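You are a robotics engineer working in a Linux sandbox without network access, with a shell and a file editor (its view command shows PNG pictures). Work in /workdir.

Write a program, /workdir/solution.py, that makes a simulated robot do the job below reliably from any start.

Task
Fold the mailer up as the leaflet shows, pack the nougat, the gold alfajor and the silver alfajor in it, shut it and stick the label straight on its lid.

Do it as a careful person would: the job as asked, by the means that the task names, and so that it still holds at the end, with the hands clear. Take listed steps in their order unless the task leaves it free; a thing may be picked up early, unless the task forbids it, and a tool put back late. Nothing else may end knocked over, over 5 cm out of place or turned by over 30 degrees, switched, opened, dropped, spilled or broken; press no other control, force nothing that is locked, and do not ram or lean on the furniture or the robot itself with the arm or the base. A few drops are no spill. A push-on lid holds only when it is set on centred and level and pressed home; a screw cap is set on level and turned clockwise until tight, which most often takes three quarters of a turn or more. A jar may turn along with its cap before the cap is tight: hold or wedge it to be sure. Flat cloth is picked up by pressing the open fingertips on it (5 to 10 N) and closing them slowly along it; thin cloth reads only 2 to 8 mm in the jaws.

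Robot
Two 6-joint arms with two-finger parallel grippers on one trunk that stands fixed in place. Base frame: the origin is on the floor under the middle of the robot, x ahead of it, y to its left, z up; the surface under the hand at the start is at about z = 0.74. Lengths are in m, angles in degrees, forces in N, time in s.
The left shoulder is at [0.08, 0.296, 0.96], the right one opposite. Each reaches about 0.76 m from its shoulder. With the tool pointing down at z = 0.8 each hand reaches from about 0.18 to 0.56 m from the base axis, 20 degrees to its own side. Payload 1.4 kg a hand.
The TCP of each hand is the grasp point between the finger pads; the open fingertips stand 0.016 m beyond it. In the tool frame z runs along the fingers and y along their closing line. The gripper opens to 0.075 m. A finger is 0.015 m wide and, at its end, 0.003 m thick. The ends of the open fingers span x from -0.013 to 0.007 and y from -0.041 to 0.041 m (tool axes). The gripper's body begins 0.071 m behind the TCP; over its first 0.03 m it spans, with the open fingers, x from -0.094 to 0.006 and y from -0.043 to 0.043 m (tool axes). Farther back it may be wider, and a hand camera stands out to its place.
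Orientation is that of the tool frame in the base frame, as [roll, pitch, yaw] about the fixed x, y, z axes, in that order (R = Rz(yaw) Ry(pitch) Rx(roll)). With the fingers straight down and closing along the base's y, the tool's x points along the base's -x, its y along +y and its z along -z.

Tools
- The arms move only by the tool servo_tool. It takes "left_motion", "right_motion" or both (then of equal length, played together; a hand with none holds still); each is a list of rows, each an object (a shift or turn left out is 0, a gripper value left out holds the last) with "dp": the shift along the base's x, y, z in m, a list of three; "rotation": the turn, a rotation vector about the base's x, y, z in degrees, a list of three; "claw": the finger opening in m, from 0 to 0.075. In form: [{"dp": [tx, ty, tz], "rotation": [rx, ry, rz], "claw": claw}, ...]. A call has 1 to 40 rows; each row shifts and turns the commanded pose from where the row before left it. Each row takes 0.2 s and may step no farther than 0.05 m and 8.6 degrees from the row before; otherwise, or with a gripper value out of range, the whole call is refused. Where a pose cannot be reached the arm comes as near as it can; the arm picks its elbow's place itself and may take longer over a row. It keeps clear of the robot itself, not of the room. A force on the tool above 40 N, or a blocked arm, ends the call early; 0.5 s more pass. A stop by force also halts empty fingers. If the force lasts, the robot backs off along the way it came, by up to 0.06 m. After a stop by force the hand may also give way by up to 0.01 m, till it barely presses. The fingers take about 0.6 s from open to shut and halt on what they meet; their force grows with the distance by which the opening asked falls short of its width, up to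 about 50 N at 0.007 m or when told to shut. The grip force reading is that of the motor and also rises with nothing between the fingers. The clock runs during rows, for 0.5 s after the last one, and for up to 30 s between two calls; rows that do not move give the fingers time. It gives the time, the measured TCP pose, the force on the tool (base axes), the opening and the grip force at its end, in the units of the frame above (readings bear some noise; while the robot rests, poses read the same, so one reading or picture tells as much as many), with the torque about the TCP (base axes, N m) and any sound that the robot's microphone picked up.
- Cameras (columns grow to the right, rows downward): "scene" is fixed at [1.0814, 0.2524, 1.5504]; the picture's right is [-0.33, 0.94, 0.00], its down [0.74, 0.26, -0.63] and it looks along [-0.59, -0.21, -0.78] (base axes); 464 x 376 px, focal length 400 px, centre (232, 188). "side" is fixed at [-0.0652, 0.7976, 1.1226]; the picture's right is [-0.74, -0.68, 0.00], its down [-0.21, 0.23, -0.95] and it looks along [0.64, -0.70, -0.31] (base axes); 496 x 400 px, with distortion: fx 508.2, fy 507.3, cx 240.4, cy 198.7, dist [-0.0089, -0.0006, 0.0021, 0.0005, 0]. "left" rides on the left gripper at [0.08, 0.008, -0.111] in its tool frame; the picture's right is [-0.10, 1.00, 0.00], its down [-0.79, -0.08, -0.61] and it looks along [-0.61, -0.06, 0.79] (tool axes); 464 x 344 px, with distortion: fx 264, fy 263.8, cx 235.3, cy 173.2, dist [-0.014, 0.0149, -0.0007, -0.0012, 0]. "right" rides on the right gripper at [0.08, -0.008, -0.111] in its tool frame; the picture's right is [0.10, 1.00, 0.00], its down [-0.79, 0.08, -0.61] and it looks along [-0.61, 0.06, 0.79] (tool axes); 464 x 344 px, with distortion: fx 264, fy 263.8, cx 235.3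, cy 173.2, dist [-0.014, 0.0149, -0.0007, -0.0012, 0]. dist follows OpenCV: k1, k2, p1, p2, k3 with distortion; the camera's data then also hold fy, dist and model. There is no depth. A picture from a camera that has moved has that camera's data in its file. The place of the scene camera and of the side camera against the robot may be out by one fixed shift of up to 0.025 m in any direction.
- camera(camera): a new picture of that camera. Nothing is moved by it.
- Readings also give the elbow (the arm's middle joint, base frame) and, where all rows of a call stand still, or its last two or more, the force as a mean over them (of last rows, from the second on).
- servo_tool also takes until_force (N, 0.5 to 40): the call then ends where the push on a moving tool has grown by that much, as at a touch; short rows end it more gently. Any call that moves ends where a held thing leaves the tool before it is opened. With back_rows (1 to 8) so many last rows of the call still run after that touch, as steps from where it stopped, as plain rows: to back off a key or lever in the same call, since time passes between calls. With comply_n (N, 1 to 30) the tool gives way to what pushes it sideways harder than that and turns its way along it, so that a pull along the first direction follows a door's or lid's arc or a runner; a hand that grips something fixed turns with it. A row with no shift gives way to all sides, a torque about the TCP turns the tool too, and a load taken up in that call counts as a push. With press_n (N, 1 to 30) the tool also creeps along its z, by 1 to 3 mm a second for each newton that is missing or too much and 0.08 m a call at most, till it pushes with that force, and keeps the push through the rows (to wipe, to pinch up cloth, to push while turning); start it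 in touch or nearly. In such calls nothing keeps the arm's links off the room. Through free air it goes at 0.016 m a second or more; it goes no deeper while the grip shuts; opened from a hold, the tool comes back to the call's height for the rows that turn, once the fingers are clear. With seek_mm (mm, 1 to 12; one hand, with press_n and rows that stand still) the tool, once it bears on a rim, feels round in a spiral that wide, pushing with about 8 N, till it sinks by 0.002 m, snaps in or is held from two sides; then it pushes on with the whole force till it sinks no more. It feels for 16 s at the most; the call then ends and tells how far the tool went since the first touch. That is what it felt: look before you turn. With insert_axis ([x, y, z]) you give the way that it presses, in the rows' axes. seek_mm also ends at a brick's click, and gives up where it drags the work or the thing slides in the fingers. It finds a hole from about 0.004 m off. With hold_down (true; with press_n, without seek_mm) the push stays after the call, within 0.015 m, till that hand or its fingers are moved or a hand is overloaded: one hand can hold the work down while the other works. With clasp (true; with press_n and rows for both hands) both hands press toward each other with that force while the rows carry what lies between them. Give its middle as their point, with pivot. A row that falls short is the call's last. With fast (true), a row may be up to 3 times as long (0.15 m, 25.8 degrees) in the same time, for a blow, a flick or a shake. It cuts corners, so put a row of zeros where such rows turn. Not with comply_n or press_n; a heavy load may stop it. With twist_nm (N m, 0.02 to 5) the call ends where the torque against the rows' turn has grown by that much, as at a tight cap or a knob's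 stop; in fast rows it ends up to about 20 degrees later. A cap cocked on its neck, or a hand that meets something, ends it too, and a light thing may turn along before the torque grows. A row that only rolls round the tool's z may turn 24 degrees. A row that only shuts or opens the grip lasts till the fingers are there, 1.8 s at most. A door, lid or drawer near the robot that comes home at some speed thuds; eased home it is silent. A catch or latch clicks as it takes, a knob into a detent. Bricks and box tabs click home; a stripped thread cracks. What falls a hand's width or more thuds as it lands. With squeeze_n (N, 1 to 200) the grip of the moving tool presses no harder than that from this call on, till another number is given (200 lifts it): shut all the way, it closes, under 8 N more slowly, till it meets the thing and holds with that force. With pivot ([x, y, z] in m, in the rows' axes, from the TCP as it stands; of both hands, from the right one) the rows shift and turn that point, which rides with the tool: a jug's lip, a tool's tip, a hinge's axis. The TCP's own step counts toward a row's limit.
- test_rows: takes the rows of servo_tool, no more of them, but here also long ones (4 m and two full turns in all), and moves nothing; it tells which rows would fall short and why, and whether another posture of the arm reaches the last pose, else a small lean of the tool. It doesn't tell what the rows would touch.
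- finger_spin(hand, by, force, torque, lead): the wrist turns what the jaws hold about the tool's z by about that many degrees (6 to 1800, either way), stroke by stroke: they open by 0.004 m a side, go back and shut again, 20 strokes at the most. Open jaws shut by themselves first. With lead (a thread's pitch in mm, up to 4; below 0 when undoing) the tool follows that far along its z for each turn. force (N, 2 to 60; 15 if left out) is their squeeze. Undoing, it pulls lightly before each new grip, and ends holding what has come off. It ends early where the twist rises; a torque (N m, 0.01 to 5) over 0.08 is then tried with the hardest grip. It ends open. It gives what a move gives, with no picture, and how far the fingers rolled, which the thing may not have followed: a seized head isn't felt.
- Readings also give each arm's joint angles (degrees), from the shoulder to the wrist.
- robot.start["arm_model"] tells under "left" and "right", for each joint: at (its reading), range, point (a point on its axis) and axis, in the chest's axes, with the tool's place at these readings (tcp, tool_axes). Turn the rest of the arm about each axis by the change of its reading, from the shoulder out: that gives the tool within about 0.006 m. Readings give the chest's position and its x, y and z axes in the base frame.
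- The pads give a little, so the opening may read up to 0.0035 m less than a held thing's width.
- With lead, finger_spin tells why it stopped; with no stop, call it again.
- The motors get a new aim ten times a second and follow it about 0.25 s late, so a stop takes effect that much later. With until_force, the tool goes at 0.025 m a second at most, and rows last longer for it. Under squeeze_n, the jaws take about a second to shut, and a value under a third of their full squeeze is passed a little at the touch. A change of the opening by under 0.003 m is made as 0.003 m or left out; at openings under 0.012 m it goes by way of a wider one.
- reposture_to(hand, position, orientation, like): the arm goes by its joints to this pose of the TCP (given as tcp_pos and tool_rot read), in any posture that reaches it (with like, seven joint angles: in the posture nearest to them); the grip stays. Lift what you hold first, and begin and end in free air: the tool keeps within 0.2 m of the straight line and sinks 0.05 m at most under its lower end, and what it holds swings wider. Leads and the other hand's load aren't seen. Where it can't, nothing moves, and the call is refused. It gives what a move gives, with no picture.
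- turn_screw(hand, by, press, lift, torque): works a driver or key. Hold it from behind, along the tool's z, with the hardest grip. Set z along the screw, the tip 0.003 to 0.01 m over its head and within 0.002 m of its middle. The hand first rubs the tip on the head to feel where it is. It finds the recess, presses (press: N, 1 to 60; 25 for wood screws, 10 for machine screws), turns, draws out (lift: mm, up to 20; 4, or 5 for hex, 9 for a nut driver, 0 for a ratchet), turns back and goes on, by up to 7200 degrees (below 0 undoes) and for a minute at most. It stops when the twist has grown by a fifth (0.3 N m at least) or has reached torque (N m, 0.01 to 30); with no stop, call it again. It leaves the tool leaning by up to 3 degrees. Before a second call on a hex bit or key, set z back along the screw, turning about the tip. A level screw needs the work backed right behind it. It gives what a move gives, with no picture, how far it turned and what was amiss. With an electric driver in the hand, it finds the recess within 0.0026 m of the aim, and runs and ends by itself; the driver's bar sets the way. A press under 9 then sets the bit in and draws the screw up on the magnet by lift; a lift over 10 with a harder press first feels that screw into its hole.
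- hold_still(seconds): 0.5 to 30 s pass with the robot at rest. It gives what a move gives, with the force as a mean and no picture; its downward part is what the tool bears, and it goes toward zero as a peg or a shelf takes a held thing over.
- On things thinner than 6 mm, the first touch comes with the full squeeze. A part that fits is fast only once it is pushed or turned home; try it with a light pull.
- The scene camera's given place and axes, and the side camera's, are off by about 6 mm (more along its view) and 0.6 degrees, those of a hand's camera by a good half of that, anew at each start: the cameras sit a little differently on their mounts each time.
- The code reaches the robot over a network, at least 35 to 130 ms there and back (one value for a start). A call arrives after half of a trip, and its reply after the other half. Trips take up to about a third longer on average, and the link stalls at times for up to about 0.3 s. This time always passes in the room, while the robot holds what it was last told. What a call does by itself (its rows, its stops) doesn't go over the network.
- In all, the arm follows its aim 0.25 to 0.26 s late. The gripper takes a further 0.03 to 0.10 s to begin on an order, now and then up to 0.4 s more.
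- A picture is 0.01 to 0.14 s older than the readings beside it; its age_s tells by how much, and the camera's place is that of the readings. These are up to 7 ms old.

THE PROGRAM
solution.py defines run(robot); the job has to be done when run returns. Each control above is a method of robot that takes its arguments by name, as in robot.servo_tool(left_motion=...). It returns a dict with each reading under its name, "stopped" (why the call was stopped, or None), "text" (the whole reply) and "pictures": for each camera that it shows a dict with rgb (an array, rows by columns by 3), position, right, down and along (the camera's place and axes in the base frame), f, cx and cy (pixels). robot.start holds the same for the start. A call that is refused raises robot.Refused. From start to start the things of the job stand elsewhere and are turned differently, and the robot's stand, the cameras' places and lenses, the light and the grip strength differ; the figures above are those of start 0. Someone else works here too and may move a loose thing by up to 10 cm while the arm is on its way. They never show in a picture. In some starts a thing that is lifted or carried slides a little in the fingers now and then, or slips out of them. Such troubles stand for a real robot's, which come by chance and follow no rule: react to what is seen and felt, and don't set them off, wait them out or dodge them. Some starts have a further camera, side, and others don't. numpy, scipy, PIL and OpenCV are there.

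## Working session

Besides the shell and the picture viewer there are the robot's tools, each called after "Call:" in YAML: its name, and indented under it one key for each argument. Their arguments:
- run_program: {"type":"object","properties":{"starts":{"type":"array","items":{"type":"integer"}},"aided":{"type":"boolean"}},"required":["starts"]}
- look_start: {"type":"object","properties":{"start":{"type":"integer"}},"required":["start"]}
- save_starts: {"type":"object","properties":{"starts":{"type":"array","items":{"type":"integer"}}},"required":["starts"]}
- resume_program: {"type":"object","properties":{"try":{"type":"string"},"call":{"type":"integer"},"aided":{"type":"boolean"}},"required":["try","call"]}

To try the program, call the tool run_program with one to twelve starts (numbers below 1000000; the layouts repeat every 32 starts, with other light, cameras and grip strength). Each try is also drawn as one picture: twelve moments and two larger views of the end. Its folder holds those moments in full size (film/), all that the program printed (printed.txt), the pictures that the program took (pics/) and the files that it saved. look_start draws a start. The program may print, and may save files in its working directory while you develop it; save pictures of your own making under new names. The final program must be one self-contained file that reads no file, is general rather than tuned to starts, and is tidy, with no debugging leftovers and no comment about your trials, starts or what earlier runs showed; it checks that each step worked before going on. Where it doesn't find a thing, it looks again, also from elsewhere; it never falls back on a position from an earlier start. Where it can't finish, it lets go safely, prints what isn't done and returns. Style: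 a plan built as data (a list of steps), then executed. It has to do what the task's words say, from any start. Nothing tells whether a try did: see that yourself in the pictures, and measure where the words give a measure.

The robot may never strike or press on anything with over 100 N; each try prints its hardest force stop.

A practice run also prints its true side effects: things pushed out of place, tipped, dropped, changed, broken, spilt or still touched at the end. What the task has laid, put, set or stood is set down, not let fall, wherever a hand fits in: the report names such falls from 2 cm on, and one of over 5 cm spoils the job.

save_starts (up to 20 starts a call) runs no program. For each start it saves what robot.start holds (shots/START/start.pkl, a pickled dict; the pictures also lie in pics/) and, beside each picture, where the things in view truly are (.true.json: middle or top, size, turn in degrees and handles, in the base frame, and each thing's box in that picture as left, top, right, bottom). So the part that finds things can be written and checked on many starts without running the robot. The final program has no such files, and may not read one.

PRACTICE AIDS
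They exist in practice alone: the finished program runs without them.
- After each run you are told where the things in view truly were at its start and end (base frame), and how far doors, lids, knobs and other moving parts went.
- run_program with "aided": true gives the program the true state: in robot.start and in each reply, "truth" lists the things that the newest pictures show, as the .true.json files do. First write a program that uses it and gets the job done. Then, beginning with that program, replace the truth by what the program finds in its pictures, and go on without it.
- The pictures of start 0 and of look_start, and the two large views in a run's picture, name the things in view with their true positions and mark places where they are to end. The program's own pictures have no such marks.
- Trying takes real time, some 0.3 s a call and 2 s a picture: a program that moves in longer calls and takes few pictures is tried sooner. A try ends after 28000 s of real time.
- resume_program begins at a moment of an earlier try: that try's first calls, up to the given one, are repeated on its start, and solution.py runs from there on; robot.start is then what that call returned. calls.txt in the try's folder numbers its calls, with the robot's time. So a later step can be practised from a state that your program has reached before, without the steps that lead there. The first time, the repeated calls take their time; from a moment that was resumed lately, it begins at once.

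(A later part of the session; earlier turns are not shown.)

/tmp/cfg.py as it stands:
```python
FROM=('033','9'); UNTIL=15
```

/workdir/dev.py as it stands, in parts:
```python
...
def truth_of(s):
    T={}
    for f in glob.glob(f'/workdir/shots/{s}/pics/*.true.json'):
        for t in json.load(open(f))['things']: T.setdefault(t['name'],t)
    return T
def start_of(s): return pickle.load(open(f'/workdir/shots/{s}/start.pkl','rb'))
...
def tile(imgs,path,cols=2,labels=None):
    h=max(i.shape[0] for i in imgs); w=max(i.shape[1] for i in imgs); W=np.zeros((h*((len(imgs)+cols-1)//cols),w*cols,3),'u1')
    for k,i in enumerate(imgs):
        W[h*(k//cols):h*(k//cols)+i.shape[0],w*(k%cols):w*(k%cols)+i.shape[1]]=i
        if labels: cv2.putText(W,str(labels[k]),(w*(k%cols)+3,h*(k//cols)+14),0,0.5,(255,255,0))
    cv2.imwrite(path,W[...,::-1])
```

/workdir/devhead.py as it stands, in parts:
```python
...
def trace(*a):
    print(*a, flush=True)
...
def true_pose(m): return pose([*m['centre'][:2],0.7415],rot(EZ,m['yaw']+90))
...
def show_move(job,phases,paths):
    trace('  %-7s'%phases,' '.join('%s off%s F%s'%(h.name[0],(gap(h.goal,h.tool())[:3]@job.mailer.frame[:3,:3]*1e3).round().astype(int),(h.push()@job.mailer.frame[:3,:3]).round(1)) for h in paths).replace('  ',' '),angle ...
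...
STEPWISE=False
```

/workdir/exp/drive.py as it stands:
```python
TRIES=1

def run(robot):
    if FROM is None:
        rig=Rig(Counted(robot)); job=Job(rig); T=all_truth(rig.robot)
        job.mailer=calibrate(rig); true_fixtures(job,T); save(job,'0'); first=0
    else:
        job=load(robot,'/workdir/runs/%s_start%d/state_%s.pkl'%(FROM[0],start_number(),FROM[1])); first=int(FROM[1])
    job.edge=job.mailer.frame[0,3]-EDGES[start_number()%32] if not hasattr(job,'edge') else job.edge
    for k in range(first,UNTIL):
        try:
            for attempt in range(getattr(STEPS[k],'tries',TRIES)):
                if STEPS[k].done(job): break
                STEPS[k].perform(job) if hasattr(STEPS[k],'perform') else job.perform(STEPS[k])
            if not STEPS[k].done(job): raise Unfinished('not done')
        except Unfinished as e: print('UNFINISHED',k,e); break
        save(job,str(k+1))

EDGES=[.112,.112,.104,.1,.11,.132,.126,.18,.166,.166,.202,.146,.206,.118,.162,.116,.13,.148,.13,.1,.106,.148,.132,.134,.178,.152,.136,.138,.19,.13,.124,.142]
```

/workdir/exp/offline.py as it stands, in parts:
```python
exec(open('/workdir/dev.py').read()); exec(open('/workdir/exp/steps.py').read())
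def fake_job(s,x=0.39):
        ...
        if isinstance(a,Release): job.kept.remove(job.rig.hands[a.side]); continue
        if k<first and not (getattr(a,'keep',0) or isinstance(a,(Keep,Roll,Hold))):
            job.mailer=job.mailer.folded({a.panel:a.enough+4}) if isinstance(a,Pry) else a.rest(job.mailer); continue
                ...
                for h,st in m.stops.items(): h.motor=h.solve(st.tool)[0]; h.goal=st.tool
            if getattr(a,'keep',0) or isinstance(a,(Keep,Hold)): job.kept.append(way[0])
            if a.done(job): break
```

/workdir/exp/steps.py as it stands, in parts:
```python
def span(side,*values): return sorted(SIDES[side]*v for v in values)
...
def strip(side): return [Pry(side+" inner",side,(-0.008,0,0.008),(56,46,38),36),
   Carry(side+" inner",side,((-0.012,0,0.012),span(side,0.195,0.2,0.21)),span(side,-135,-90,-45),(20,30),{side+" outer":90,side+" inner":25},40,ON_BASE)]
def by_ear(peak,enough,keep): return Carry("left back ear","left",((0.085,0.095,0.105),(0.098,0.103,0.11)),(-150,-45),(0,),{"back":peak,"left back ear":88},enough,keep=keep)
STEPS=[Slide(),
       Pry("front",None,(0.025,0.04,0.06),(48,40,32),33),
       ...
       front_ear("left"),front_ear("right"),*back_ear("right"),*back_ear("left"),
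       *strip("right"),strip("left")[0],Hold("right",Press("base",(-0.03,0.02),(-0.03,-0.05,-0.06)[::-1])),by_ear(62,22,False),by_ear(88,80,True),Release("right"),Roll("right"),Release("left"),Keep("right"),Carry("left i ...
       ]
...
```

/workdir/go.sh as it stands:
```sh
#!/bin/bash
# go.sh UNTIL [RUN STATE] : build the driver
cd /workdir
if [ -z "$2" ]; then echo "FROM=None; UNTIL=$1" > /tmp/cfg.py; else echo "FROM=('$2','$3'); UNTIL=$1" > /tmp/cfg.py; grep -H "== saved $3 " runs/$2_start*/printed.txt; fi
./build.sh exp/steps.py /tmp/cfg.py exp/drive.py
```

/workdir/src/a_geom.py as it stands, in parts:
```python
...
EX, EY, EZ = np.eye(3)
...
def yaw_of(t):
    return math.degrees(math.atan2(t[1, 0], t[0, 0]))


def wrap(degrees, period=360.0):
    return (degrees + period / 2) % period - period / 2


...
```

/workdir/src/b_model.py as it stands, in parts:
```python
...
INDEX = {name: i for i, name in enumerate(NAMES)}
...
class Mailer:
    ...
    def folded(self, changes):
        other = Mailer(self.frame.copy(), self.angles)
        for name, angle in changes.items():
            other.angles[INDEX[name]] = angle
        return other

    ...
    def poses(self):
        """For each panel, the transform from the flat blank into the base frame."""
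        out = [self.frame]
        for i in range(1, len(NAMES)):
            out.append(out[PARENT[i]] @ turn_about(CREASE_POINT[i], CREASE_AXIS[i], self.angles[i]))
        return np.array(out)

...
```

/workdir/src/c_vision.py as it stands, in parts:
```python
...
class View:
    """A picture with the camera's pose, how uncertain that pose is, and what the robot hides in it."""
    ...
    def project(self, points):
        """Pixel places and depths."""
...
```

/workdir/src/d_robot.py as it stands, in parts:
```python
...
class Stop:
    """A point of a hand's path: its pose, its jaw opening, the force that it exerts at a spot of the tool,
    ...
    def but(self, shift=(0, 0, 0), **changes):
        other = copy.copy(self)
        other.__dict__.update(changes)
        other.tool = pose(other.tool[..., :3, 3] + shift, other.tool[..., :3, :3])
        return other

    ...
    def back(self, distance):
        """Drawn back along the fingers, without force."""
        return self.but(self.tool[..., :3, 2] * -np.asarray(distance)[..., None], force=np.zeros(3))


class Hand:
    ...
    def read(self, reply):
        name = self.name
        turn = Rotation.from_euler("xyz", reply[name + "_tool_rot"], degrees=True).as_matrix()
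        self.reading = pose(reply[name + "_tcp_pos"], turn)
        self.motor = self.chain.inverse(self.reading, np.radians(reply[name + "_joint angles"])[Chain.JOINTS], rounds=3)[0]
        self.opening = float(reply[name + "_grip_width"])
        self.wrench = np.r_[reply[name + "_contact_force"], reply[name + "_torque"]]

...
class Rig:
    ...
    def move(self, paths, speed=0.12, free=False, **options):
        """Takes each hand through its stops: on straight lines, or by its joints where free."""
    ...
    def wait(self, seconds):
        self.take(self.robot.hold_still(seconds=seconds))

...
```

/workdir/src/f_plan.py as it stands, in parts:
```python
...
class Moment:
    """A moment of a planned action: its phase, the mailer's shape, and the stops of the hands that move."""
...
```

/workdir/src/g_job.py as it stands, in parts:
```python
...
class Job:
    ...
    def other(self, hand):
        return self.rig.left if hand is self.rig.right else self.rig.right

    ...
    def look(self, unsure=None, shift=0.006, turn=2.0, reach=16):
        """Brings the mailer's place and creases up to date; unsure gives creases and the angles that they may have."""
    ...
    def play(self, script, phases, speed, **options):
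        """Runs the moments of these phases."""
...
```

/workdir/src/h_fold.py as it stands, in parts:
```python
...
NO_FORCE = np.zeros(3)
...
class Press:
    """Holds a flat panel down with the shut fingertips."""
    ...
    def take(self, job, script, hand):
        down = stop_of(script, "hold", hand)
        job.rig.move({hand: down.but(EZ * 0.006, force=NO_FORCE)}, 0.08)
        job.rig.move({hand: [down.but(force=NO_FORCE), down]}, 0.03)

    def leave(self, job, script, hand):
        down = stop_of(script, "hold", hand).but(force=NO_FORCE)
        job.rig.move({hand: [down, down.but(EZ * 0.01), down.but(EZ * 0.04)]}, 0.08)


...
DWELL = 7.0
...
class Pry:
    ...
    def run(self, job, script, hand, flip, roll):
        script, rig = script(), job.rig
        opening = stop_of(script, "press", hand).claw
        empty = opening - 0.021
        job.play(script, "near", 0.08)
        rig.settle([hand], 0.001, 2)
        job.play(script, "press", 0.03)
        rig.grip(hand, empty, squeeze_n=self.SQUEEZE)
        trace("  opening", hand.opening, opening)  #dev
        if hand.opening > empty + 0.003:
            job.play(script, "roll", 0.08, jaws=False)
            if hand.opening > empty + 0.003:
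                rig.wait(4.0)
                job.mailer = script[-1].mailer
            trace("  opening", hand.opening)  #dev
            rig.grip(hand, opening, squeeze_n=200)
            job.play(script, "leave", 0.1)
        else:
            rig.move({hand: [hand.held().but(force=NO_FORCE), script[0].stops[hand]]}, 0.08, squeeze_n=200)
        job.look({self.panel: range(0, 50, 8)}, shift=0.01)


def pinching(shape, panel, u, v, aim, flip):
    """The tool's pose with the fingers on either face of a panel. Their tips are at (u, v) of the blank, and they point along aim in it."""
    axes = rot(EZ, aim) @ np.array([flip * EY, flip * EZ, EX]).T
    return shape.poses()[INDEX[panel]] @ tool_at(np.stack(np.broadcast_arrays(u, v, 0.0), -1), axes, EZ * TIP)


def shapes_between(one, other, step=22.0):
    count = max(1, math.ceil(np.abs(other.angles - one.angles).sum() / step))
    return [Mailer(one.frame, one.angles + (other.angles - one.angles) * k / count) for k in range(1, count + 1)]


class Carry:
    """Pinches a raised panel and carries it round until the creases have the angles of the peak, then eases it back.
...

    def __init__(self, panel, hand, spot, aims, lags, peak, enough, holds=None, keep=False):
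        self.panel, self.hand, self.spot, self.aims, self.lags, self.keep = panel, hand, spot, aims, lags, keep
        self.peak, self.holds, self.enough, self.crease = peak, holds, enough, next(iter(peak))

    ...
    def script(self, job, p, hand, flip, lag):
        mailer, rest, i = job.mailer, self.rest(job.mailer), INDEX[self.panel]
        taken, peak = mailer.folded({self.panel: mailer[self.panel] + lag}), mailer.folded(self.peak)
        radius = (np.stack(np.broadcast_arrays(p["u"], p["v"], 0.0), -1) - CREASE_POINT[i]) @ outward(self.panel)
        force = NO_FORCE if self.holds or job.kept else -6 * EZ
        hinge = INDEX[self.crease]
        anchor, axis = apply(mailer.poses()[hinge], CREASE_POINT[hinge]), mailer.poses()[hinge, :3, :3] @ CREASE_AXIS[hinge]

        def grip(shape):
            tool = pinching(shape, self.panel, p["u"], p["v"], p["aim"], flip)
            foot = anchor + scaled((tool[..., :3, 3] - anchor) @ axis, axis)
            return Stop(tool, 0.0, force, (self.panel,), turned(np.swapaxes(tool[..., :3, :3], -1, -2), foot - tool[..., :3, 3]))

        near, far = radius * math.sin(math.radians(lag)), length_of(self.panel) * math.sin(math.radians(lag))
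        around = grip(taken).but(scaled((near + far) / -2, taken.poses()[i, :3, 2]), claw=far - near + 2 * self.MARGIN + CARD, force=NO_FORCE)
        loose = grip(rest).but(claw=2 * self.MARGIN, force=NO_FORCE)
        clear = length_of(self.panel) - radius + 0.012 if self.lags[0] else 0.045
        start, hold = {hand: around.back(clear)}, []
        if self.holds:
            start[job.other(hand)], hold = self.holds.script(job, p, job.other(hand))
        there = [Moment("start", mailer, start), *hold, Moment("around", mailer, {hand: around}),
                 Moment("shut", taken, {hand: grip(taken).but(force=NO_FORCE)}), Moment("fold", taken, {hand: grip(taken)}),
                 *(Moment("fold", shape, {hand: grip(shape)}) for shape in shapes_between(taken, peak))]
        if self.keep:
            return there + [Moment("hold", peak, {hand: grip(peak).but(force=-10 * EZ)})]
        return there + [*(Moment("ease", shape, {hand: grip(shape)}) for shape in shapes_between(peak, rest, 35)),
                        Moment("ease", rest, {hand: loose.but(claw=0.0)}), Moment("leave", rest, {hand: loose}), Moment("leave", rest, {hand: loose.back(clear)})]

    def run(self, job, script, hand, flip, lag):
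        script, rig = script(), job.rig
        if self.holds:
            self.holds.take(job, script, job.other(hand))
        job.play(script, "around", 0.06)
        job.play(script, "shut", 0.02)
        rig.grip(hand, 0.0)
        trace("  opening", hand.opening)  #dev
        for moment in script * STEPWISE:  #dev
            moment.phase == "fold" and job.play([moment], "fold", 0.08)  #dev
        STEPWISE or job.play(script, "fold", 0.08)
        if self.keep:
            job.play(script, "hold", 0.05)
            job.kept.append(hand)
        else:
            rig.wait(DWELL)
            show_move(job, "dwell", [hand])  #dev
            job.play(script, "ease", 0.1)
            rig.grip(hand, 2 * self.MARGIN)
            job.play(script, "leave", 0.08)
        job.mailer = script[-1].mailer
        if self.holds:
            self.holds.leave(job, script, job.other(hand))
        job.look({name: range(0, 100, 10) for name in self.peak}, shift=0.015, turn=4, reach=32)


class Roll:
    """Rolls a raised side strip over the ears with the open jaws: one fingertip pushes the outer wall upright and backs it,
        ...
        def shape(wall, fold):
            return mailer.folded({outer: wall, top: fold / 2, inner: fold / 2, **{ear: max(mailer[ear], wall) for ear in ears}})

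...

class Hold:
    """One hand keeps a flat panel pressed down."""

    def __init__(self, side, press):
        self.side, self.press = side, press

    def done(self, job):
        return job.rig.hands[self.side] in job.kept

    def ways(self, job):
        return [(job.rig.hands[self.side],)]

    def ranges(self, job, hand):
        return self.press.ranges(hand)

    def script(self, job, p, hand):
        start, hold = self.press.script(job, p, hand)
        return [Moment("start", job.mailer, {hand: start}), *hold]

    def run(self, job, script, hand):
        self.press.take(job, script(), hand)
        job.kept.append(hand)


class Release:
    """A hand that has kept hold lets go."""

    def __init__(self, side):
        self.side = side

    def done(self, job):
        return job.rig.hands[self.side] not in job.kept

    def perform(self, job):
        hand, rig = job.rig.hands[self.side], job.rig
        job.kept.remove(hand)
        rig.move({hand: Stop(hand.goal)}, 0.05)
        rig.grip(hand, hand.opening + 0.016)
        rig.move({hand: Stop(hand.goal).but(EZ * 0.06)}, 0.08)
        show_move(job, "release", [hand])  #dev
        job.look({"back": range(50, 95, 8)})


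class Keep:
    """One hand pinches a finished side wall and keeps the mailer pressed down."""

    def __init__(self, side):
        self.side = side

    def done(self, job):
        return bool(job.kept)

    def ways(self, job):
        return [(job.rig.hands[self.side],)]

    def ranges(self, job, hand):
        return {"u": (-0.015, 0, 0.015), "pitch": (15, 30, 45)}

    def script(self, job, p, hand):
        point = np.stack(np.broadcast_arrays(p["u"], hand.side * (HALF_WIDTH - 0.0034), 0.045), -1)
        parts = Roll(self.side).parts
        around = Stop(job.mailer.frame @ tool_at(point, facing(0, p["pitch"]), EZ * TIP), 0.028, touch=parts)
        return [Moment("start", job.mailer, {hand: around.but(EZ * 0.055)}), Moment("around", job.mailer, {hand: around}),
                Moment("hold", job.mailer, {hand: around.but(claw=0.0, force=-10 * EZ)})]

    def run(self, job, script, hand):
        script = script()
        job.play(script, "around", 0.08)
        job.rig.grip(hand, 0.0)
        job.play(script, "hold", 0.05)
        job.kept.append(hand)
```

```bash
cd /workdir; python3 - <<'E'
s=open('src/h_fold.py').read()
a=s.index('class Hold:'); b=s.index('class Release:')
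s=s[:a]+'''class Pull:
    """Pulls the back wall upright by an ear, which swivels in a light grip while the other hand holds the base down,
    and keeps hold of it."""

    EAR, UPRIGHT, tries = "left back ear", 88.0, 2

    def __init__(self, holds):
        self.holds = holds

    def done(self, job):
        return job.mailer["back"] > 80 and job.rig.left in job.kept

    def ways(self, job):
        return [(job.rig.left, flip) for flip in (-1, 1)]

    def ranges(self, job, hand, flip):
        return {"u": (0.085, 0.092, 0.1), "v": (0.098, 0.103, 0.11), "aim": (-120, -45), "end aim": (-180, -120), **self.holds.ranges(job.other(hand))}

    def script(self, job, p, hand, flip):
        mailer = job.mailer

        def grip(shape):
            aim = p["aim"] + (p["end aim"] - p["aim"]) * shape["back"] / self.UPRIGHT
            return Stop(pinching(shape, self.EAR, p["u"], p["v"], aim, flip), 0.0, touch=(self.EAR,))

        around, peak = grip(mailer).but(claw=0.022), mailer.folded({"back": self.UPRIGHT, self.EAR: 88})
        start, hold = self.holds.script(job, p, job.other(hand))
        return [Moment("start", mailer, {hand: around.back(0.045), job.other(hand): start}), *hold, Moment("around", mailer, {hand: around}),
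                *(Moment("pull", shape, {hand: grip(shape)}) for shape in shapes_between(mailer, peak, 16)),
                Moment("keep", peak, {hand: grip(peak).but(force=-10 * EZ)})]

    def run(self, job, script, hand, flip):
        script, rig = script(), job.rig
        self.holds.take(job, script, job.other(hand))
        job.play(script, "around", 0.06)
        rig.grip(hand, 0.0, squeeze_n=12)
        trace("  opening", hand.opening)  #dev
        job.play(script, "pull", 0.04, jaws=False)
        rig.grip(hand, 0.0, squeeze_n=200)
        job.play(script, "keep", 0.05)
        job.kept.append(hand)
        job.mailer = script[-1].mailer
        self.holds.leave(job, script, job.other(hand))
        job.look({"back": range(0, 100, 10)}, shift=0.015, turn=4, reach=32)


'''+s[b:]
# drop keep from Carry
s=s.replace("holds=None, keep=False):","holds=None):").replace("self.lags, self.keep = panel, hand, spot, aims, lags, keep","self.lags = panel, hand, spot, aims, lags")
s=s.replace('''        if self.keep:
            return there + [Moment("hold", peak, {hand: grip(peak).but(force=-10 * EZ)})]
''','')
a=s.index('        for moment in script * STEPWISE:  #dev\n            moment.phase == "fold"'); b=s.index('        job.mailer = script[-1].mailer\n        if self.holds:')
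s=s[:a]+'''        job.play(script, "fold", 0.08)
        rig.wait(DWELL)
        show_move(job, "dwell", [hand])  #dev
        job.play(script, "ease", 0.1)
        rig.grip(hand, 2 * self.MARGIN)
        job.play(script, "leave", 0.08)
'''+s[b:]
open('src/h_fold.py','w').write(s)
s=open('exp/steps.py').read()
a=s.index('def by_ear'); b=s.index('STEPS=')
s=s[:a]+s[b:]
a=s.index('*strip("right"),strip'); b=s.index('       ]')
s=s[:a]+'''*strip("right"),*strip("left"),Pull(Press("base",(-0.03,0.04),(-0.07,0.03))),Roll("right"),Release("left"),Keep("right"),Roll("left"),Release("right")\n'''+s[b:]
open('exp/steps.py','w').write(s)
s=open('exp/offline.py').read()
s=s.replace("(Keep,Roll,Hold)","(Keep,Roll,Pull)").replace("(Keep,Hold)","(Keep,Pull)")
open('exp/offline.py','w').write(s)
E
python3 exp/offline.py 12:22 14 2>&1 | cut -c1-260
```

```text
start 14 [0.39  0.097] 5
PLAN Carry left inner ['left', -1, 20] cost 1.99 worst 0.25 2 u=-0.000335 v=0.206 aim=-88.8 hold u=-0.0124 hold v=-0.2 hold heading=-6.01 hold pitch=11.9 hold roll=1.56 call 0
PLAN Pull  ['left', -1] cost 12.61 worst 1.04 2 u=0.0987 v=0.11 aim=-93.4 end aim=-139 hold u=-0.0144 hold v=-0.0468 hold heading=-11.7 hold pitch=25.6 hold roll=6.84 call 0
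  key pull ['left'] [(0.0, 0), (0.0, 0), (0.76, 47), (0.6, 46), (1.04, 36)] ['l:left inner', 'r:right front ear']
  key keep ['left'] [(0.0, 0), (0.0, 0), (0.76, 47), (0.6, 46), (1.04, 36)] ['l:left inner', 'r:right front ear']
PLAN Roll  ['right'] cost 1.31 worst 0.42 1 u=0.00396 pitch=45 roll=42.8 call 0
PLAN Keep  ['right'] cost 1.05 worst 0.75 1 u=-0.00606 pitch=29.8 call 0
  key hold ['right'] [(0.0, 0), (0.0, 0), (0.75, 14)] ['r:right outer']
PLAN Roll  ['left'] cost 3.76 worst 0.88 1 u=-0.000833 pitch=45 roll=42.8 call 0
  key roll ['left'] [(0.0, 0), (0.0, 0), (0.18, 3), (0.81, 36)] []
  key roll ['left'] [(0.0, 0), (0.0, 0), (0.3, 41), (0.88, 36)] []
```

```bash
cd /workdir; cat > /tmp/lay.py <<'E'
exec(open('/workdir/dev.py').read()); exec(open('/workdir/exp/drive.py').read())
imgs=[]
for s in range(32):
    T=truth_of(s); m=true_pose(T['mailer']); o='%2d M %.3f %6.3f %4.0f edge %.2f'%(s,m[0,3],m[1,3],yaw_of(m),m[0,3]-EDGES[s])
    for n in ('nougat','gold alfajor','silver alfajor','label feeder'):
        if n in T: o+=' | %s %.2f %5.2f %4.0f'%(n[:2],*T[n]['centre'][:2],wrap(T[n]['yaw']+90*(n[0]=='l'),180))
        else: o+=' | ?'
    print(o)
    st=start_of(s); v=View(st['pictures']['scene'])
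    xs,ys=np.arange(0.9,0.1,-0.004),np.arange(0.8,-0.6,-0.004)
    g=np.stack(list(np.meshgrid(xs,ys,indexing='ij'))+[np.full((len(xs),len(ys)),0.74)],-1)
    px=v.project(g.reshape(-1,3))[0].reshape(len(xs),len(ys),2)
    im=cv2.remap(v.rgb,px.astype('f4'),None,cv2.INTER_LINEAR).astype('u1')
    for y in (0.6,0.3,0,-0.3): im[-8:,int((0.8-y)/0.004)]=(255,0,0)
    imgs.append(im)
tile(imgs,'v/a.png',4,list(range(32)))
E
python3 /tmp/lay.py
```

```text
 0 M 0.406  0.216    6 edge 0.29 | no 0.71  0.41    0 | go 0.44 -0.08    8 | si 0.50 -0.23    5 | la 0.57 -0.10   -4
 1 M 0.401  0.024   14 edge 0.29 | no 0.61  0.31   86 | go 0.58 -0.11  -21 | si 0.40 -0.25   65 | ?
 2 M 0.444  0.123   -7 edge 0.34 | no 0.71  0.38  -69 | go 0.45 -0.31    0 | si 0.64 -0.09   57 | la 0.52 -0.17  -14
 3 M 0.443  0.083  -13 edge 0.34 | no 0.61  0.23    1 | go 0.45 -0.24    9 | si 0.56 -0.46   23 | la 0.61 -0.33    7
 4 M 0.343  0.185   -2 edge 0.23 | no 0.53  0.36  -24 | go 0.44 -0.37  -85 | si 0.39 -0.26  -39 | ?
 5 M 0.375  0.137    6 edge 0.24 | no 0.69  0.32   86 | go 0.31 -0.13  -85 | si 0.42 -0.28  -57 | ?
 6 M 0.369  0.189   13 edge 0.24 | no 0.74  0.28   73 | go 0.33 -0.08   54 | si 0.43 -0.35  -15 | la 0.47 -0.18   17
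 7 M 0.474  0.124    6 edge 0.29 | no 0.69  0.36  -15 | go 0.37 -0.17  -73 | si 0.36 -0.28   40 | la 0.55 -0.23   14
 8 M 0.458  0.077   20 edge 0.29 | no 0.79  0.31   -1 | go 0.35 -0.14  -60 | si 0.35 -0.23  -76 | la 0.55 -0.30  -31
 9 M 0.460  0.159    8 edge 0.29 | no 0.72  0.33   26 | go 0.61 -0.04  -53 | si 0.39 -0.31   65 | ?
10 M 0.446  0.039  -18 edge 0.24 | no 0.68  0.22  -60 | go 0.52 -0.24   22 | si 0.32 -0.43   49 | la 0.45 -0.38   14
11 M 0.356 -0.028   13 edge 0.21 | no 0.56  0.23   66 | go 0.24 -0.18  -53 | si 0.29 -0.28   40 | la 0.46 -0.31    9
12 M 0.449  0.216    7 edge 0.24 | no 0.66  0.41   33 | go 0.39 -0.12   49 | si 0.34 -0.27   27 | la 0.52 -0.12   12
13 M 0.411  0.157    8 edge 0.29 | no 0.73  0.35   35 | go 0.41 -0.16  -29 | si 0.38 -0.28  -17 | ?
14 M 0.456  0.097    5 edge 0.29 | no 0.64  0.29  -30 | go 0.47 -0.24  -52 | si 0.51 -0.33  -76 | la 0.59 -0.16   -3
15 M 0.405  0.019    6 edge 0.29 | no 0.78  0.18  -40 | go 0.61 -0.18  -40 | si 0.31 -0.21   50 | ?
16 M 0.420 -0.027   17 edge 0.29 | no 0.72  0.18   73 | go 0.47 -0.49   -6 | si 0.40 -0.36  -24 | la 0.53 -0.33  -23
17 M 0.387  0.090  -16 edge 0.24 | no 0.55  0.27   45 | go 0.31 -0.31   -7 | si 0.34 -0.47   89 | ?
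18 M 0.421  0.190   -3 edge 0.29 | no 0.74  0.30   12 | go 0.30 -0.10  -31 | si 0.43 -0.14   68 | ?
19 M 0.289  0.106   11 edge 0.19 | no 0.72  0.24   51 | go 0.24 -0.17  -25 | si 0.35 -0.36  -67 | la 0.46 -0.23    1
20 M 0.447  0.111    8 edge 0.34 | no 0.76  0.31   86 | go 0.50 -0.26  -48 | si 0.56 -0.40  -18 | ?
21 M 0.389  0.141    9 edge 0.24 | no 0.51  0.38   43 | go 0.32 -0.11  -54 | si 0.41 -0.21  -77 | ?
22 M 0.374  0.069   -8 edge 0.24 | no 0.53  0.27   -6 | go 0.35 -0.33   47 | si 0.53 -0.20   48 | la 0.49 -0.35    1
23 M 0.327  0.048   -3 edge 0.19 | no 0.60  0.19  -76 | go 0.27 -0.23  -15 | si 0.41 -0.44   53 | la 0.40 -0.25   19
24 M 0.422  0.068   22 edge 0.24 | no 0.51  0.34   60 | go 0.36 -0.21   10 | si 0.45 -0.37  -89 | ?
25 M 0.445  0.123  -13 edge 0.29 | no 0.62  0.35    5 | go 0.34 -0.18   89 | si 0.46 -0.38   18 | la 0.58 -0.15    1
26 M 0.378 -0.025    2 edge 0.24 | no 0.66  0.16   -3 | go 0.51 -0.22   39 | si 0.40 -0.29    6 | la 0.45 -0.41    8
27 M 0.429  0.095  -10 edge 0.29 | no 0.64  0.27   73 | go 0.37 -0.24  -65 | si 0.59 -0.14  -43 | ?
28 M 0.431  0.168    5 edge 0.24 | no 0.77  0.27  -37 | go 0.34 -0.09  -82 | si 0.50 -0.12  -33 | la 0.45 -0.26  -10
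29 M 0.374  0.032   14 edge 0.24 | no 0.70  0.19   16 | go 0.34 -0.42   65 | si 0.28 -0.18   59 | la 0.47 -0.26   24
30 M 0.463 -0.040   28 edge 0.34 | no 0.77  0.15   73 | go 0.40 -0.32   85 | si 0.51 -0.48   34 | ?
31 M 0.434  0.032   33 edge 0.29 | no 0.73  0.27   61 | go 0.43 -0.19  -68 | si 0.54 -0.40   41 | ?
```

View /workdir/v/a.png

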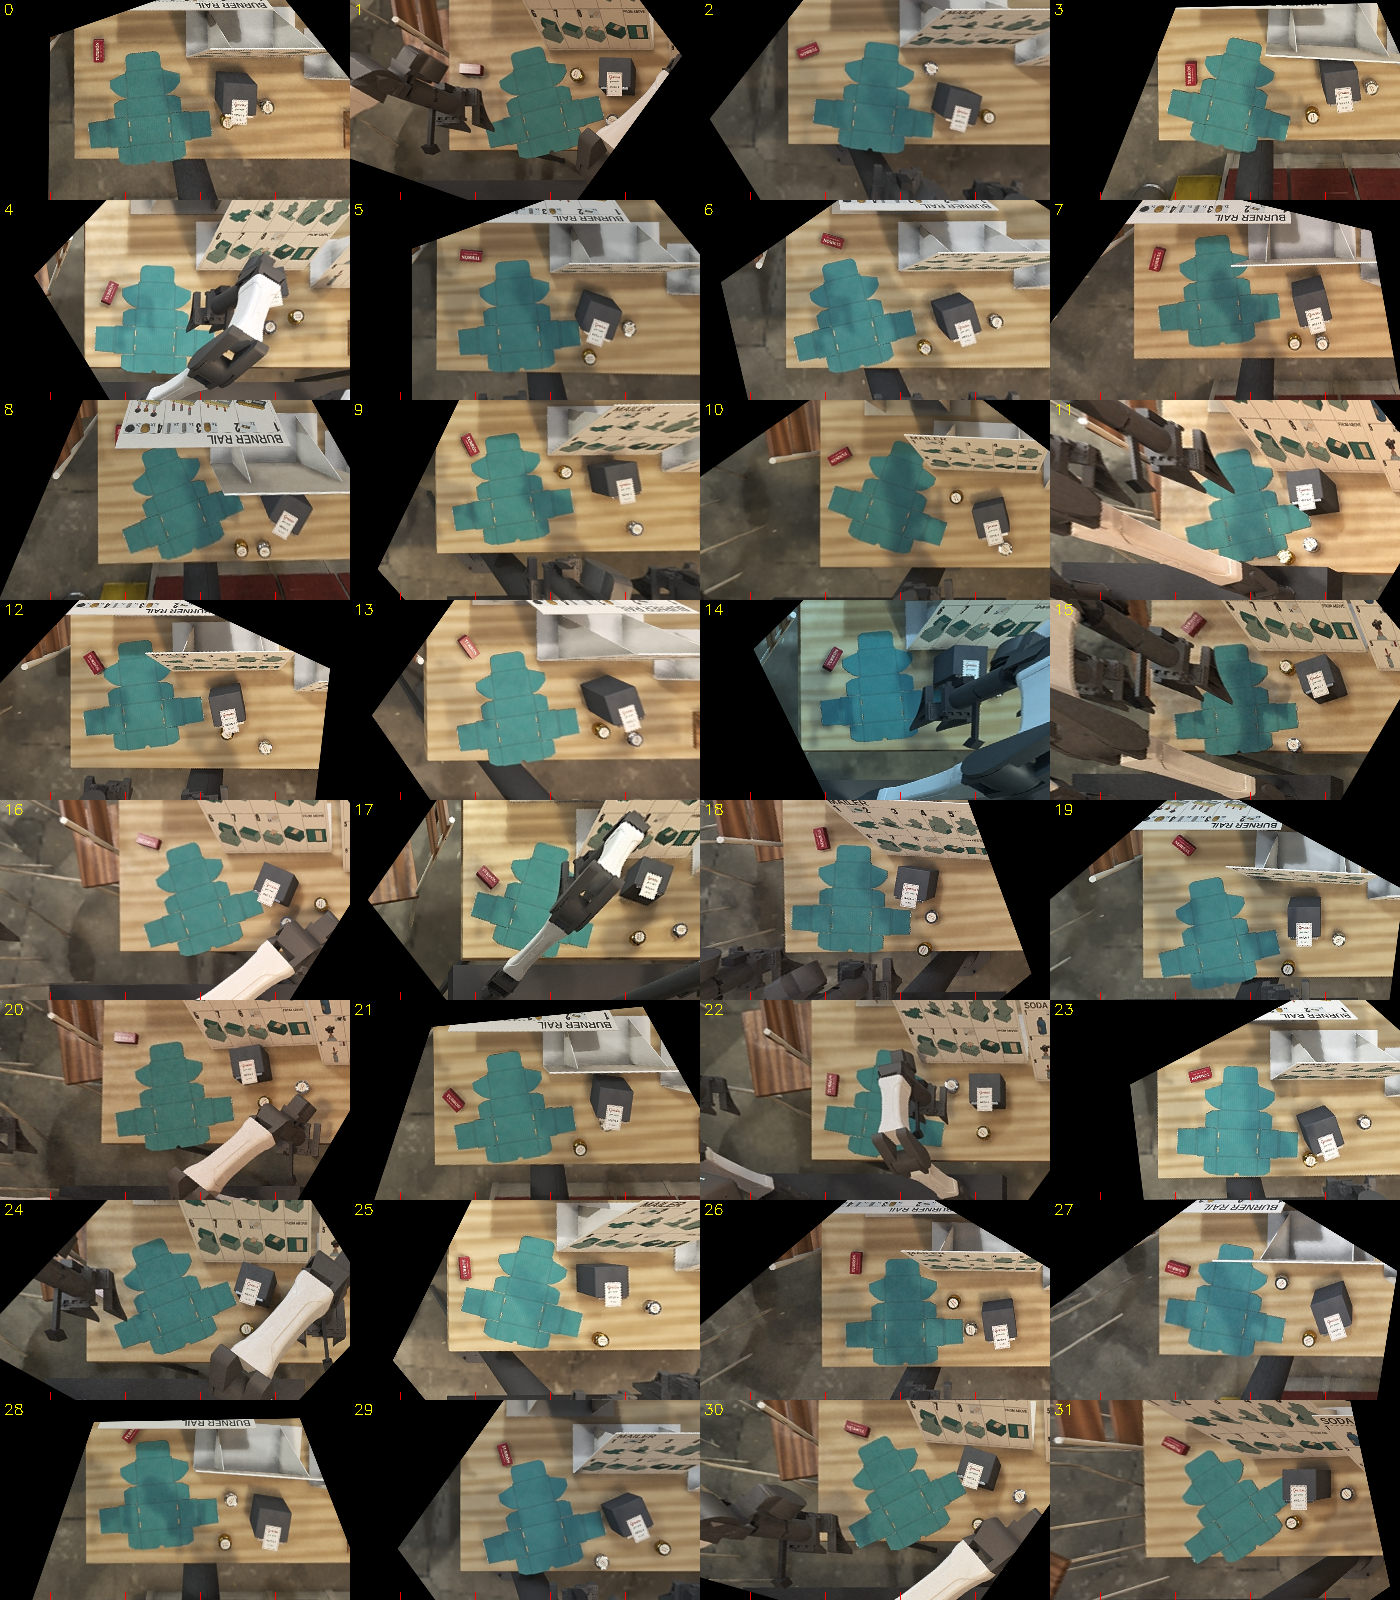

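```bash
cd /workdir
python3 - <<'E'
s=open('src/h_fold.py').read()
a=s.index('class Pull:'); b=s.index('class Release:')
s=s[:a]+s[b:]
s=s.replace("holds=None):","holds=None, keep=False):").replace("self.lags = panel, hand, spot, aims, lags","self.lags, self.keep = panel, hand, spot, aims, lags, keep")
s=s.replace('''        return there + [*(Moment("ease"''','''        if self.keep:
            return there + [Moment("keep", peak, {hand: grip(peak).but(force=-10 * EZ)})]
        return there + [*(Moment("ease"''')
s=s.replace('''        rig.wait(DWELL)
        show_move(job, "dwell", [hand])  #dev
        job.play(script, "ease", 0.1)
        rig.grip(hand, 2 * self.MARGIN)
        job.play(script, "leave", 0.08)
''','''        if self.keep:
            job.play(script, "keep", 0.05)
            job.kept.append(hand)
        else:
            rig.wait(DWELL)
            show_move(job, "dwell", [hand])  #dev
            job.play(script, "ease", 0.1)
            rig.grip(hand, 2 * self.MARGIN)
            job.play(script, "leave", 0.08)
''')
s=s.replace("force = NO_FORCE if self.holds or job.kept else -6 * EZ","force = NO_FORCE if self.holds else -6 * EZ")
a=s.index('class Keep:')
s=s[:a]+'''class Keep:
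    """One hand pinches a raised strip or a finished side wall, clear of what is to be folded later, and keeps hold."""

    def __init__(self, side, rolled, later=None):
        self.side, self.rolled, self.later = side, rolled, later or {}

    def done(self, job):
        return job.rig.hands[self.side] in job.kept

    def ways(self, job):
        return [(job.rig.hands[self.side], flip) for flip in (1, -1)]

    def ranges(self, job, hand, flip):
        return {"u": (-0.025, 0.015), "slant": (-45, 45)}

    def script(self, job, p, hand, flip):
        mailer, s = job.mailer, hand.side
        panel, v, w = (self.side + " outer", 0.128, 0.0034) if self.rolled else (self.side + " inner", 0.21, 0.0)
        tool = pinching(mailer, panel, p["u"], s * v, p["slant"] - 90 * s, flip)
        around = Stop(tool, 0.022 + 2 * w, touch=Roll(self.side).parts).but(w * mailer.poses()[INDEX[panel], :3, 2])
        shut = around.but(claw=2 * w, force=-10 * EZ * self.rolled)
        return [Moment("start", mailer, {hand: around.back(0.055)}), Moment("around", mailer, {hand: around}),
                Moment("keep", mailer, {hand: shut}), Moment("later", mailer.folded(self.later), {hand: shut})]

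    def run(self, job, script, hand, flip):
        script = script()
        job.play(script, "around", 0.08)
        job.rig.grip(hand, 0.0)
        job.play(script, "keep", 0.05, jaws=False)
        job.kept.append(hand)
'''
s=s.replace("rig.move({hand: Stop(hand.goal).but(EZ * 0.06)}, 0.08)","rig.move({hand: Stop(hand.goal).back(0.06)}, 0.08)")
open('src/h_fold.py','w').write(s)
s=open('exp/steps.py').read()
s=s.replace('STEPS=','''def by_ear(peak,enough,keep): return Carry("left back ear","left",((0.085,0.095,0.105),(0.098,0.103,0.11)),(-150,-45),(0,),{"back":peak,"left back ear":88},enough,keep=keep)
STEPS=''')
s=s.replace('''Pull(Press("base",(-0.03,0.04),(-0.07,0.03))),Roll("right"),Release("left"),Keep("right")''','''Keep("right",False,{"back":90}),by_ear(62,22,False),by_ear(88,80,True),Release("right"),Roll("right"),Release("left"),Keep("right",True)''')
open('exp/steps.py','w').write(s)
s=open('exp/offline.py').read()
s=s.replace("(Keep,Roll,Pull)","(Keep,Roll)").replace("(Keep,Pull)","Keep")
open('exp/offline.py','w').write(s)
E
python3 exp/offline.py 12:22 14 2>&1 | cut -c1-260; ./go.sh 18 034 12 | cut -c1-80
```

```text
start 14 [0.39  0.097] 5
PLAN Carry left inner ['left', -1, 20] cost 1.99 worst 0.25 2 u=-0.000335 v=0.206 aim=-88.8 hold u=-0.0124 hold v=-0.2 hold heading=-6.01 hold pitch=11.9 hold roll=1.56 call 0
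PLAN Keep  ['right', 1] cost 0.30 worst 0.25 1 u=-0.000152 slant=-22.9 call 0
PLAN Carry left back ear ['left', -1, 0] cost 12.61 worst 1.15 2 u=0.105 v=0.106 aim=-137 call 0
  key around ['left'] [(0.0, 0), (0.0, 0), (1.15, 47), (0.0, 0)] ['l:left inner']
  key shut ['left'] [(0.0, 0), (0.0, 0), (1.15, 47), (0.0, 0)] ['l:left inner']
  key fold ['left'] [(0.0, 0), (0.0, 0), (1.15, 47), (0.0, 0)] ['l:left inner']
  key ease ['left'] [(0.0, 0), (0.0, 0), (1.15, 47), (0.0, 0)] ['l:left inner']
  key ease ['left'] [(0.0, 0), (0.0, 0), (1.15, 47), (0.0, 0)] ['l:left inner']
  key leave ['left'] [(0.0, 0), (0.0, 0), (1.15, 47), (0.0, 0)] ['l:left inner']
PLAN Carry left back ear ['left', -1, 0] cost 7.33 worst 1.14 2 u=0.105 v=0.104 aim=-137 call 0
  key around ['left'] [(0.0, 0), (0.0, 0), (1.14, 47), (0.0, 0)] ['l:left inner']
  key shut ['left'] [(0.0, 0), (0.0, 0), (1.14, 47), (0.0, 0)] ['l:left inner']
  key fold ['left'] [(0.0, 0), (0.0, 0), (1.14, 47), (0.0, 0)] ['l:left inner']
PLAN Roll  ['right'] cost 1.27 worst 0.40 1 u=0.00478 pitch=45 roll=42.8 call 0
PLAN Keep  ['right', 1] cost 0.32 worst 0.25 1 u=-0.025 slant=-22.8 call 0
PLAN Roll  ['left'] cost 3.54 worst 0.82 1 u=-0.00162 pitch=45 roll=42.8 call 0
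  key roll ['left'] [(0.0, 0), (0.0, 0), (0.18, 3), (0.74, 36)] []
  key roll ['left'] [(0.0, 0), (0.0, 0), (0.31, 41), (0.82, 36)] []
runs/034_start14/printed.txt:== saved 12 call 511 sim 998 real 940 {'servo_tool'
```

```bash
cd /workdir; python3 - <<'E'
s=open('exp/steps.py').read()
s=s.replace('''*strip("right"),*strip("left"),''','''*strip("right"),strip("left")[0],''').replace('''Keep("right",True),''','''Keep("right",True),Carry("left inner","left",((-0.012,0,0.012),span("left",0.195,0.2,0.21)),span("left",-135,-90,-45),(20,30),{"left outer":85,"left inner":8},38),''')
open('exp/steps.py','w').write(s)
E
python3 exp/offline.py 12:22 14 2>&1 | cut -c1-260; ./go.sh 17 034 12 | cut -c1-80
```

```text
start 14 [0.39  0.097] 5
PLAN Keep  ['right', 1] cost 0.30 worst 0.25 1 u=-0.017 slant=-22.9 call 0
PLAN Carry left back ear ['left', -1, 0] cost 2.50 worst 0.49 2 u=0.105 v=0.101 aim=-130 call 0
PLAN Carry left back ear ['left', -1, 0] cost 1.62 worst 0.45 2 u=0.105 v=0.101 aim=-131 call 0
PLAN Roll  ['right'] cost 2.02 worst 0.62 1 u=0.00572 pitch=45 roll=42.8 call 0
PLAN Keep  ['right', 1] cost 0.32 worst 0.25 1 u=-0.025 slant=-22.8 call 0
PLAN Carry left inner ['left', -1, 20] cost 2.75 worst 0.52 2 u=-0.00582 v=0.204 aim=-66.1 call 0
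PLAN Roll  ['left'] cost 3.57 worst 0.83 1 u=-0.000833 pitch=45 roll=42.7 call 0
  key roll ['left'] [(0.0, 0), (0.0, 0), (0.18, 3), (0.76, 36)] []
  key roll ['left'] [(0.0, 0), (0.0, 0), (0.3, 41), (0.83, 36)] []
runs/034_start14/printed.txt:== saved 12 call 511 sim 998 real 940 {'servo_tool'
```

Call:
resume_program:
  try: "034_start14"
  call: 511
  aided: true

```text
start 14: the program ran to its end; ended at 1126 s after 75 calls; force stops 0; side effects: sb box left back ear is still touched; picture: runs/035_start14/film.png
truly, at the start (base frame, m): mailer middle [0.456, 0.097, 0.741], turned -85.0 degrees; nougat middle [0.643, 0.29, 0.748], turned -30.0 degrees; mailer inside top [0.46, 0.097, 0.743], turned -85.0 degrees; gold alfajor middle [0.465, -0.243, 0.749], turned -52.0 degrees; silver alfajor middle [0.514, -0.333, 0.749], turned 104.0 degrees; label middle [0.549, -0.16, 0.815], turned -93.0 degrees; mailer front wall middle [0.366, 0.089, 0.741], turned to -0.0 degrees (shut 90.0, open 0.0); mailer left front ear middle [0.358, 0.193, 0.741], turned to -0.0 degrees (shut 90.0, open 0.0); mailer right inner wall middle [0.473, -0.102, 0.741], turned to 0.0 degrees (shut 90.0, open 0.0); mailer left outer wall middle [0.445, 0.216, 0.741], turned to -0.0 degrees (shut 90.0, open 0.0); mailer right front ear middle [0.376, -0.015, 0.741], turned to -0.0 degrees (shut 90.0, open 0.0); mailer right wall top middle [0.469, -0.063, 0.741], turned to 0.0 degrees (shut 90.0, open 0.0); mailer left wall top middle [0.442, 0.256, 0.741], turned to 0.0 degrees (shut 90.0, open 0.0); mailer right outer wall middle [0.466, -0.023, 0.741], turned to -0.0 degrees (shut 90.0, open 0.0); mailer left inner wall middle [0.439, 0.295, 0.741], turned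 to 0.0 degrees (shut 90.0, open 0.0); label feeder middle [0.59, -0.163, 0.777], turned -93.0 degrees
truly, at the end (base frame, m): mailer middle [0.401, 0.12, 0.743], turned -83.0 degrees; nougat middle [0.643, 0.29, 0.748], turned -30.0 degrees; mailer inside top [0.405, 0.12, 0.744], turned -83.0 degrees; gold alfajor middle [0.465, -0.243, 0.749], turned -52.0 degrees; silver alfajor middle [0.514, -0.333, 0.749], turned 104.0 degrees; label middle [0.549, -0.16, 0.815], turned -93.0 degrees; mailer left back ear middle [0.422, 0.204, 0.778], turned to 87.4 degrees (shut 90.0, open 0.0); mailer right inner wall middle [0.412, 0.026, 0.823], turned to 73.3 degrees (shut 90.0, open 0.0); mailer right wall top middle [0.416, -0.006, 0.805], turned to 29.7 degrees (shut 90.0, open 0.0); mailer right lid wing middle [0.472, 0.03, 0.868], turned to 0.8 degrees (shut 90.0, open 0.0); mailer left front ear middle [0.346, 0.198, 0.783], turned to 81.0 degrees (shut 90.0, open 0.0); mailer left outer wall middle [0.386, 0.239, 0.742], turned to 0.8 degrees (shut 90.0, open 0.0); mailer left lid wing middle [0.447, 0.227, 0.867], turned to 1.0 degrees (shut 90.0, open 0.0); mailer right front ear middle [0.367, 0.033, 0.784], turned to 83.3 degrees (shut 90.0, open 0.0); mailer right back ear middle [0.443, 0.043, 0.78], turned to 84.5 degrees (shut 90.0, open 0.0); mailer right outer wall middle [0.414, 0.015, 0.773], turned to 52.9 degrees (shut 90.0, open 0.0)
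truly, parts that move: mailer front wall turns from 90 (shut) to 0 (open) degrees: -0 at the start, -0 to 70.4 on the way, 69.5 at the end; mailer left front ear turns from 90 (shut) to 0 (open) degrees: -0 at the start, -0 to 81.2 on the way, 81 at the end; mailer right inner wall turns from 90 (shut) to 0 (open) degrees: 0 at the start, 0 to 130.1 on the way, 73.3 at the end; mailer left outer wall turns from 90 (shut) to 0 (open) degrees: -0 at the start, -1.8 to 0.8 on the way, 0.8 at the end; mailer right front ear turns from 90 (shut) to 0 (open) degrees: -0 at the start, -0 to 90.1 on the way, 83.3 at the end; mailer right wall top turns from 90 (shut) to 0 (open) degrees: 0 at the start, -3.2 to 56 on the way, 29.7 at the end; mailer left wall top turns from 90 (shut) to 0 (open) degrees: 0 at the start, -5.4 to 5 on the way, 0.8 at the end; mailer right outer wall turns from 90 (shut) to 0 (open) degrees: -0 at the start, -0.2 to 90.4 on the way, 52.9 at the end
82/? Ro 35/34 Rt -0/3 Ri 48/50
== saved 15 call 546 sim 1078 real 657 {'servo_tool': [19, 133, 0, 1070], 'camera': [15, 12, 15, 0], 'hold_still': [1, 13, 0, 8]}
  release r off[ 1 -1 2] F[ 0.1 0.1 -0.8] b87 Lbe87 Lfe81 Li38 Llidw1 Lo1 Lt1 Ri39 Rlidw1 M[0.401, 0.123, 0.741] 7
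  look [(290, 362), (41, 75), (96, 139)] err 0.3 -0.6 0.3 f 71/? b 87/87 Lfe 84/81 Lbe 87/87 Li 40/38 Rfe 79/? Rbe 82/? Ro 44/? Ri 44/39
== saved 16 call 552 sim 1083 real 671 {'servo_tool': [22, 144, 0, 1076], 'camera': [18, 15, 18, 0], 'hold_still': [1, 13, 0, 8]}
PLAN Roll  ['right'] cost 1.49 worst 0.61 1 u=-0.00582 pitch=29.3 roll=46.9 call 552
  look [(290, 357), (44, 77), (80, 115)] err -1.1 1.4 -0.7 f 71/? b 87/87 Lfe 86/81 Lbe 87/87 Li 41/38 Rfe 79/? Rbe 82/? Ro 42/? Ri 43/39
  near    r off[-1 -2 0] F[ 0.6 1. -0.9] b87 Lbe87 Lfe81 Li38 Llidw1 Lo0 Lt1 Ri39 Ro44 Rt1 M[0.401, 0.122, 0.741] 8
  push    r off[ 2 -1 3] F[ 0.1 0.7 -0.8] b87 Lbe87 Lfe81 Llidw1 Lo0 Lt1 Ri39 Rlidw1 Ro43 Rt1 M[0.401, 0.122, 0.741] 8
  push    r off[4 7 8] F[-0.5 0.4 -0.2] b87 Lbe87 Lfe81 Llidw1 Lo0 Rbe89 Rfe88 Ri47 Rlidw1 Ro86 Rt3 M[0.401, 0.122, 0.741] 8
  push    r off[2 2 7] F[ 1.1 4.4 -2. ] b87 Lbe87 Lfe81 Llidw1 Lo0 Rbe90 Rfe90 Ri53 Rlidw1 Ro90 Rt5 M[0.401, 0.123, 0.741] 8
  roll    r off[3 2 3] F[ 0.2 1.7 -2.5] Lbe87 Lfe81 Llidw1 Lo0 Rbe90 Rfe90 Ri81 Rlidw1 Ro90 Rt11 M[0.4, 0.123, 0.741] 7
  roll    r off[ 1 2 -2] F[-0.6 0.4 -1.7] b87 Lbe88 Lfe81 Llidw1 Lo0 Rbe90 Rfe90 Ri130 Ro90 Rt9 M[0.4, 0.124, 0.741] 7
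   [573 servo_tool] stopped in row 3 (right hand): the held thing left the tool; the commanded pose is now the measured one
cut short stopped in row 3 (right hand): the held thing left the tool; the commanded pose is now the measured one []
  roll    r off[0 0 0] F[-0.5 1.4 2.2] b87 Lbe88 Lfe81 Llidw1 Lo0 Rbe90 Rfe90 Ri123 Ro90 Rt40 M[0.4, 0.124, 0.741] 7
  roll    r off[3 2 7] F[ 0.4 -0. -1.9] b87 Lbe88 Lfe81 Llidw1 Lo0 Rbe90 Rfe90 Ri123 Ro90 Rt51 M[0.401, 0.124, 0.742] 7
  opening 0.0079 b88 Lbe88 Lfe81 Llidw1 Lo0 Lt1 Rbe90 Rfe90 Ri124 Ro90 Rt56 M[0.401, 0.124, 0.742] 7
  leave   r off[4 0 5] F[-0.2 0.2 -0.8] b87 Lbe87 Lfe81 Llidw1 Lo1 Rbe84 Rfe83 Ri73 Rlidw1 Ro53 Rt30 M[0.401, 0.12, 0.743] 7
  look [(228, 276), (45, 84), (0, 57)] err -0.2 2.7 0.5 f 70/? b 87/? Lfe 86/81 Lbe 87/87 Li 42/? Rfe 90/83 Rbe 90/84 Ro 90/53 Rt 90/30 Ri 90/73
== saved 17 call 586 sim 1125 real 791 {'servo_tool': [34, 227, 0, 1114], 'camera': [38, 31, 38, 0], 'hold_still': [2, 20, 0, 10], 'reposture_to': [1, 2, 0, 1]}
```

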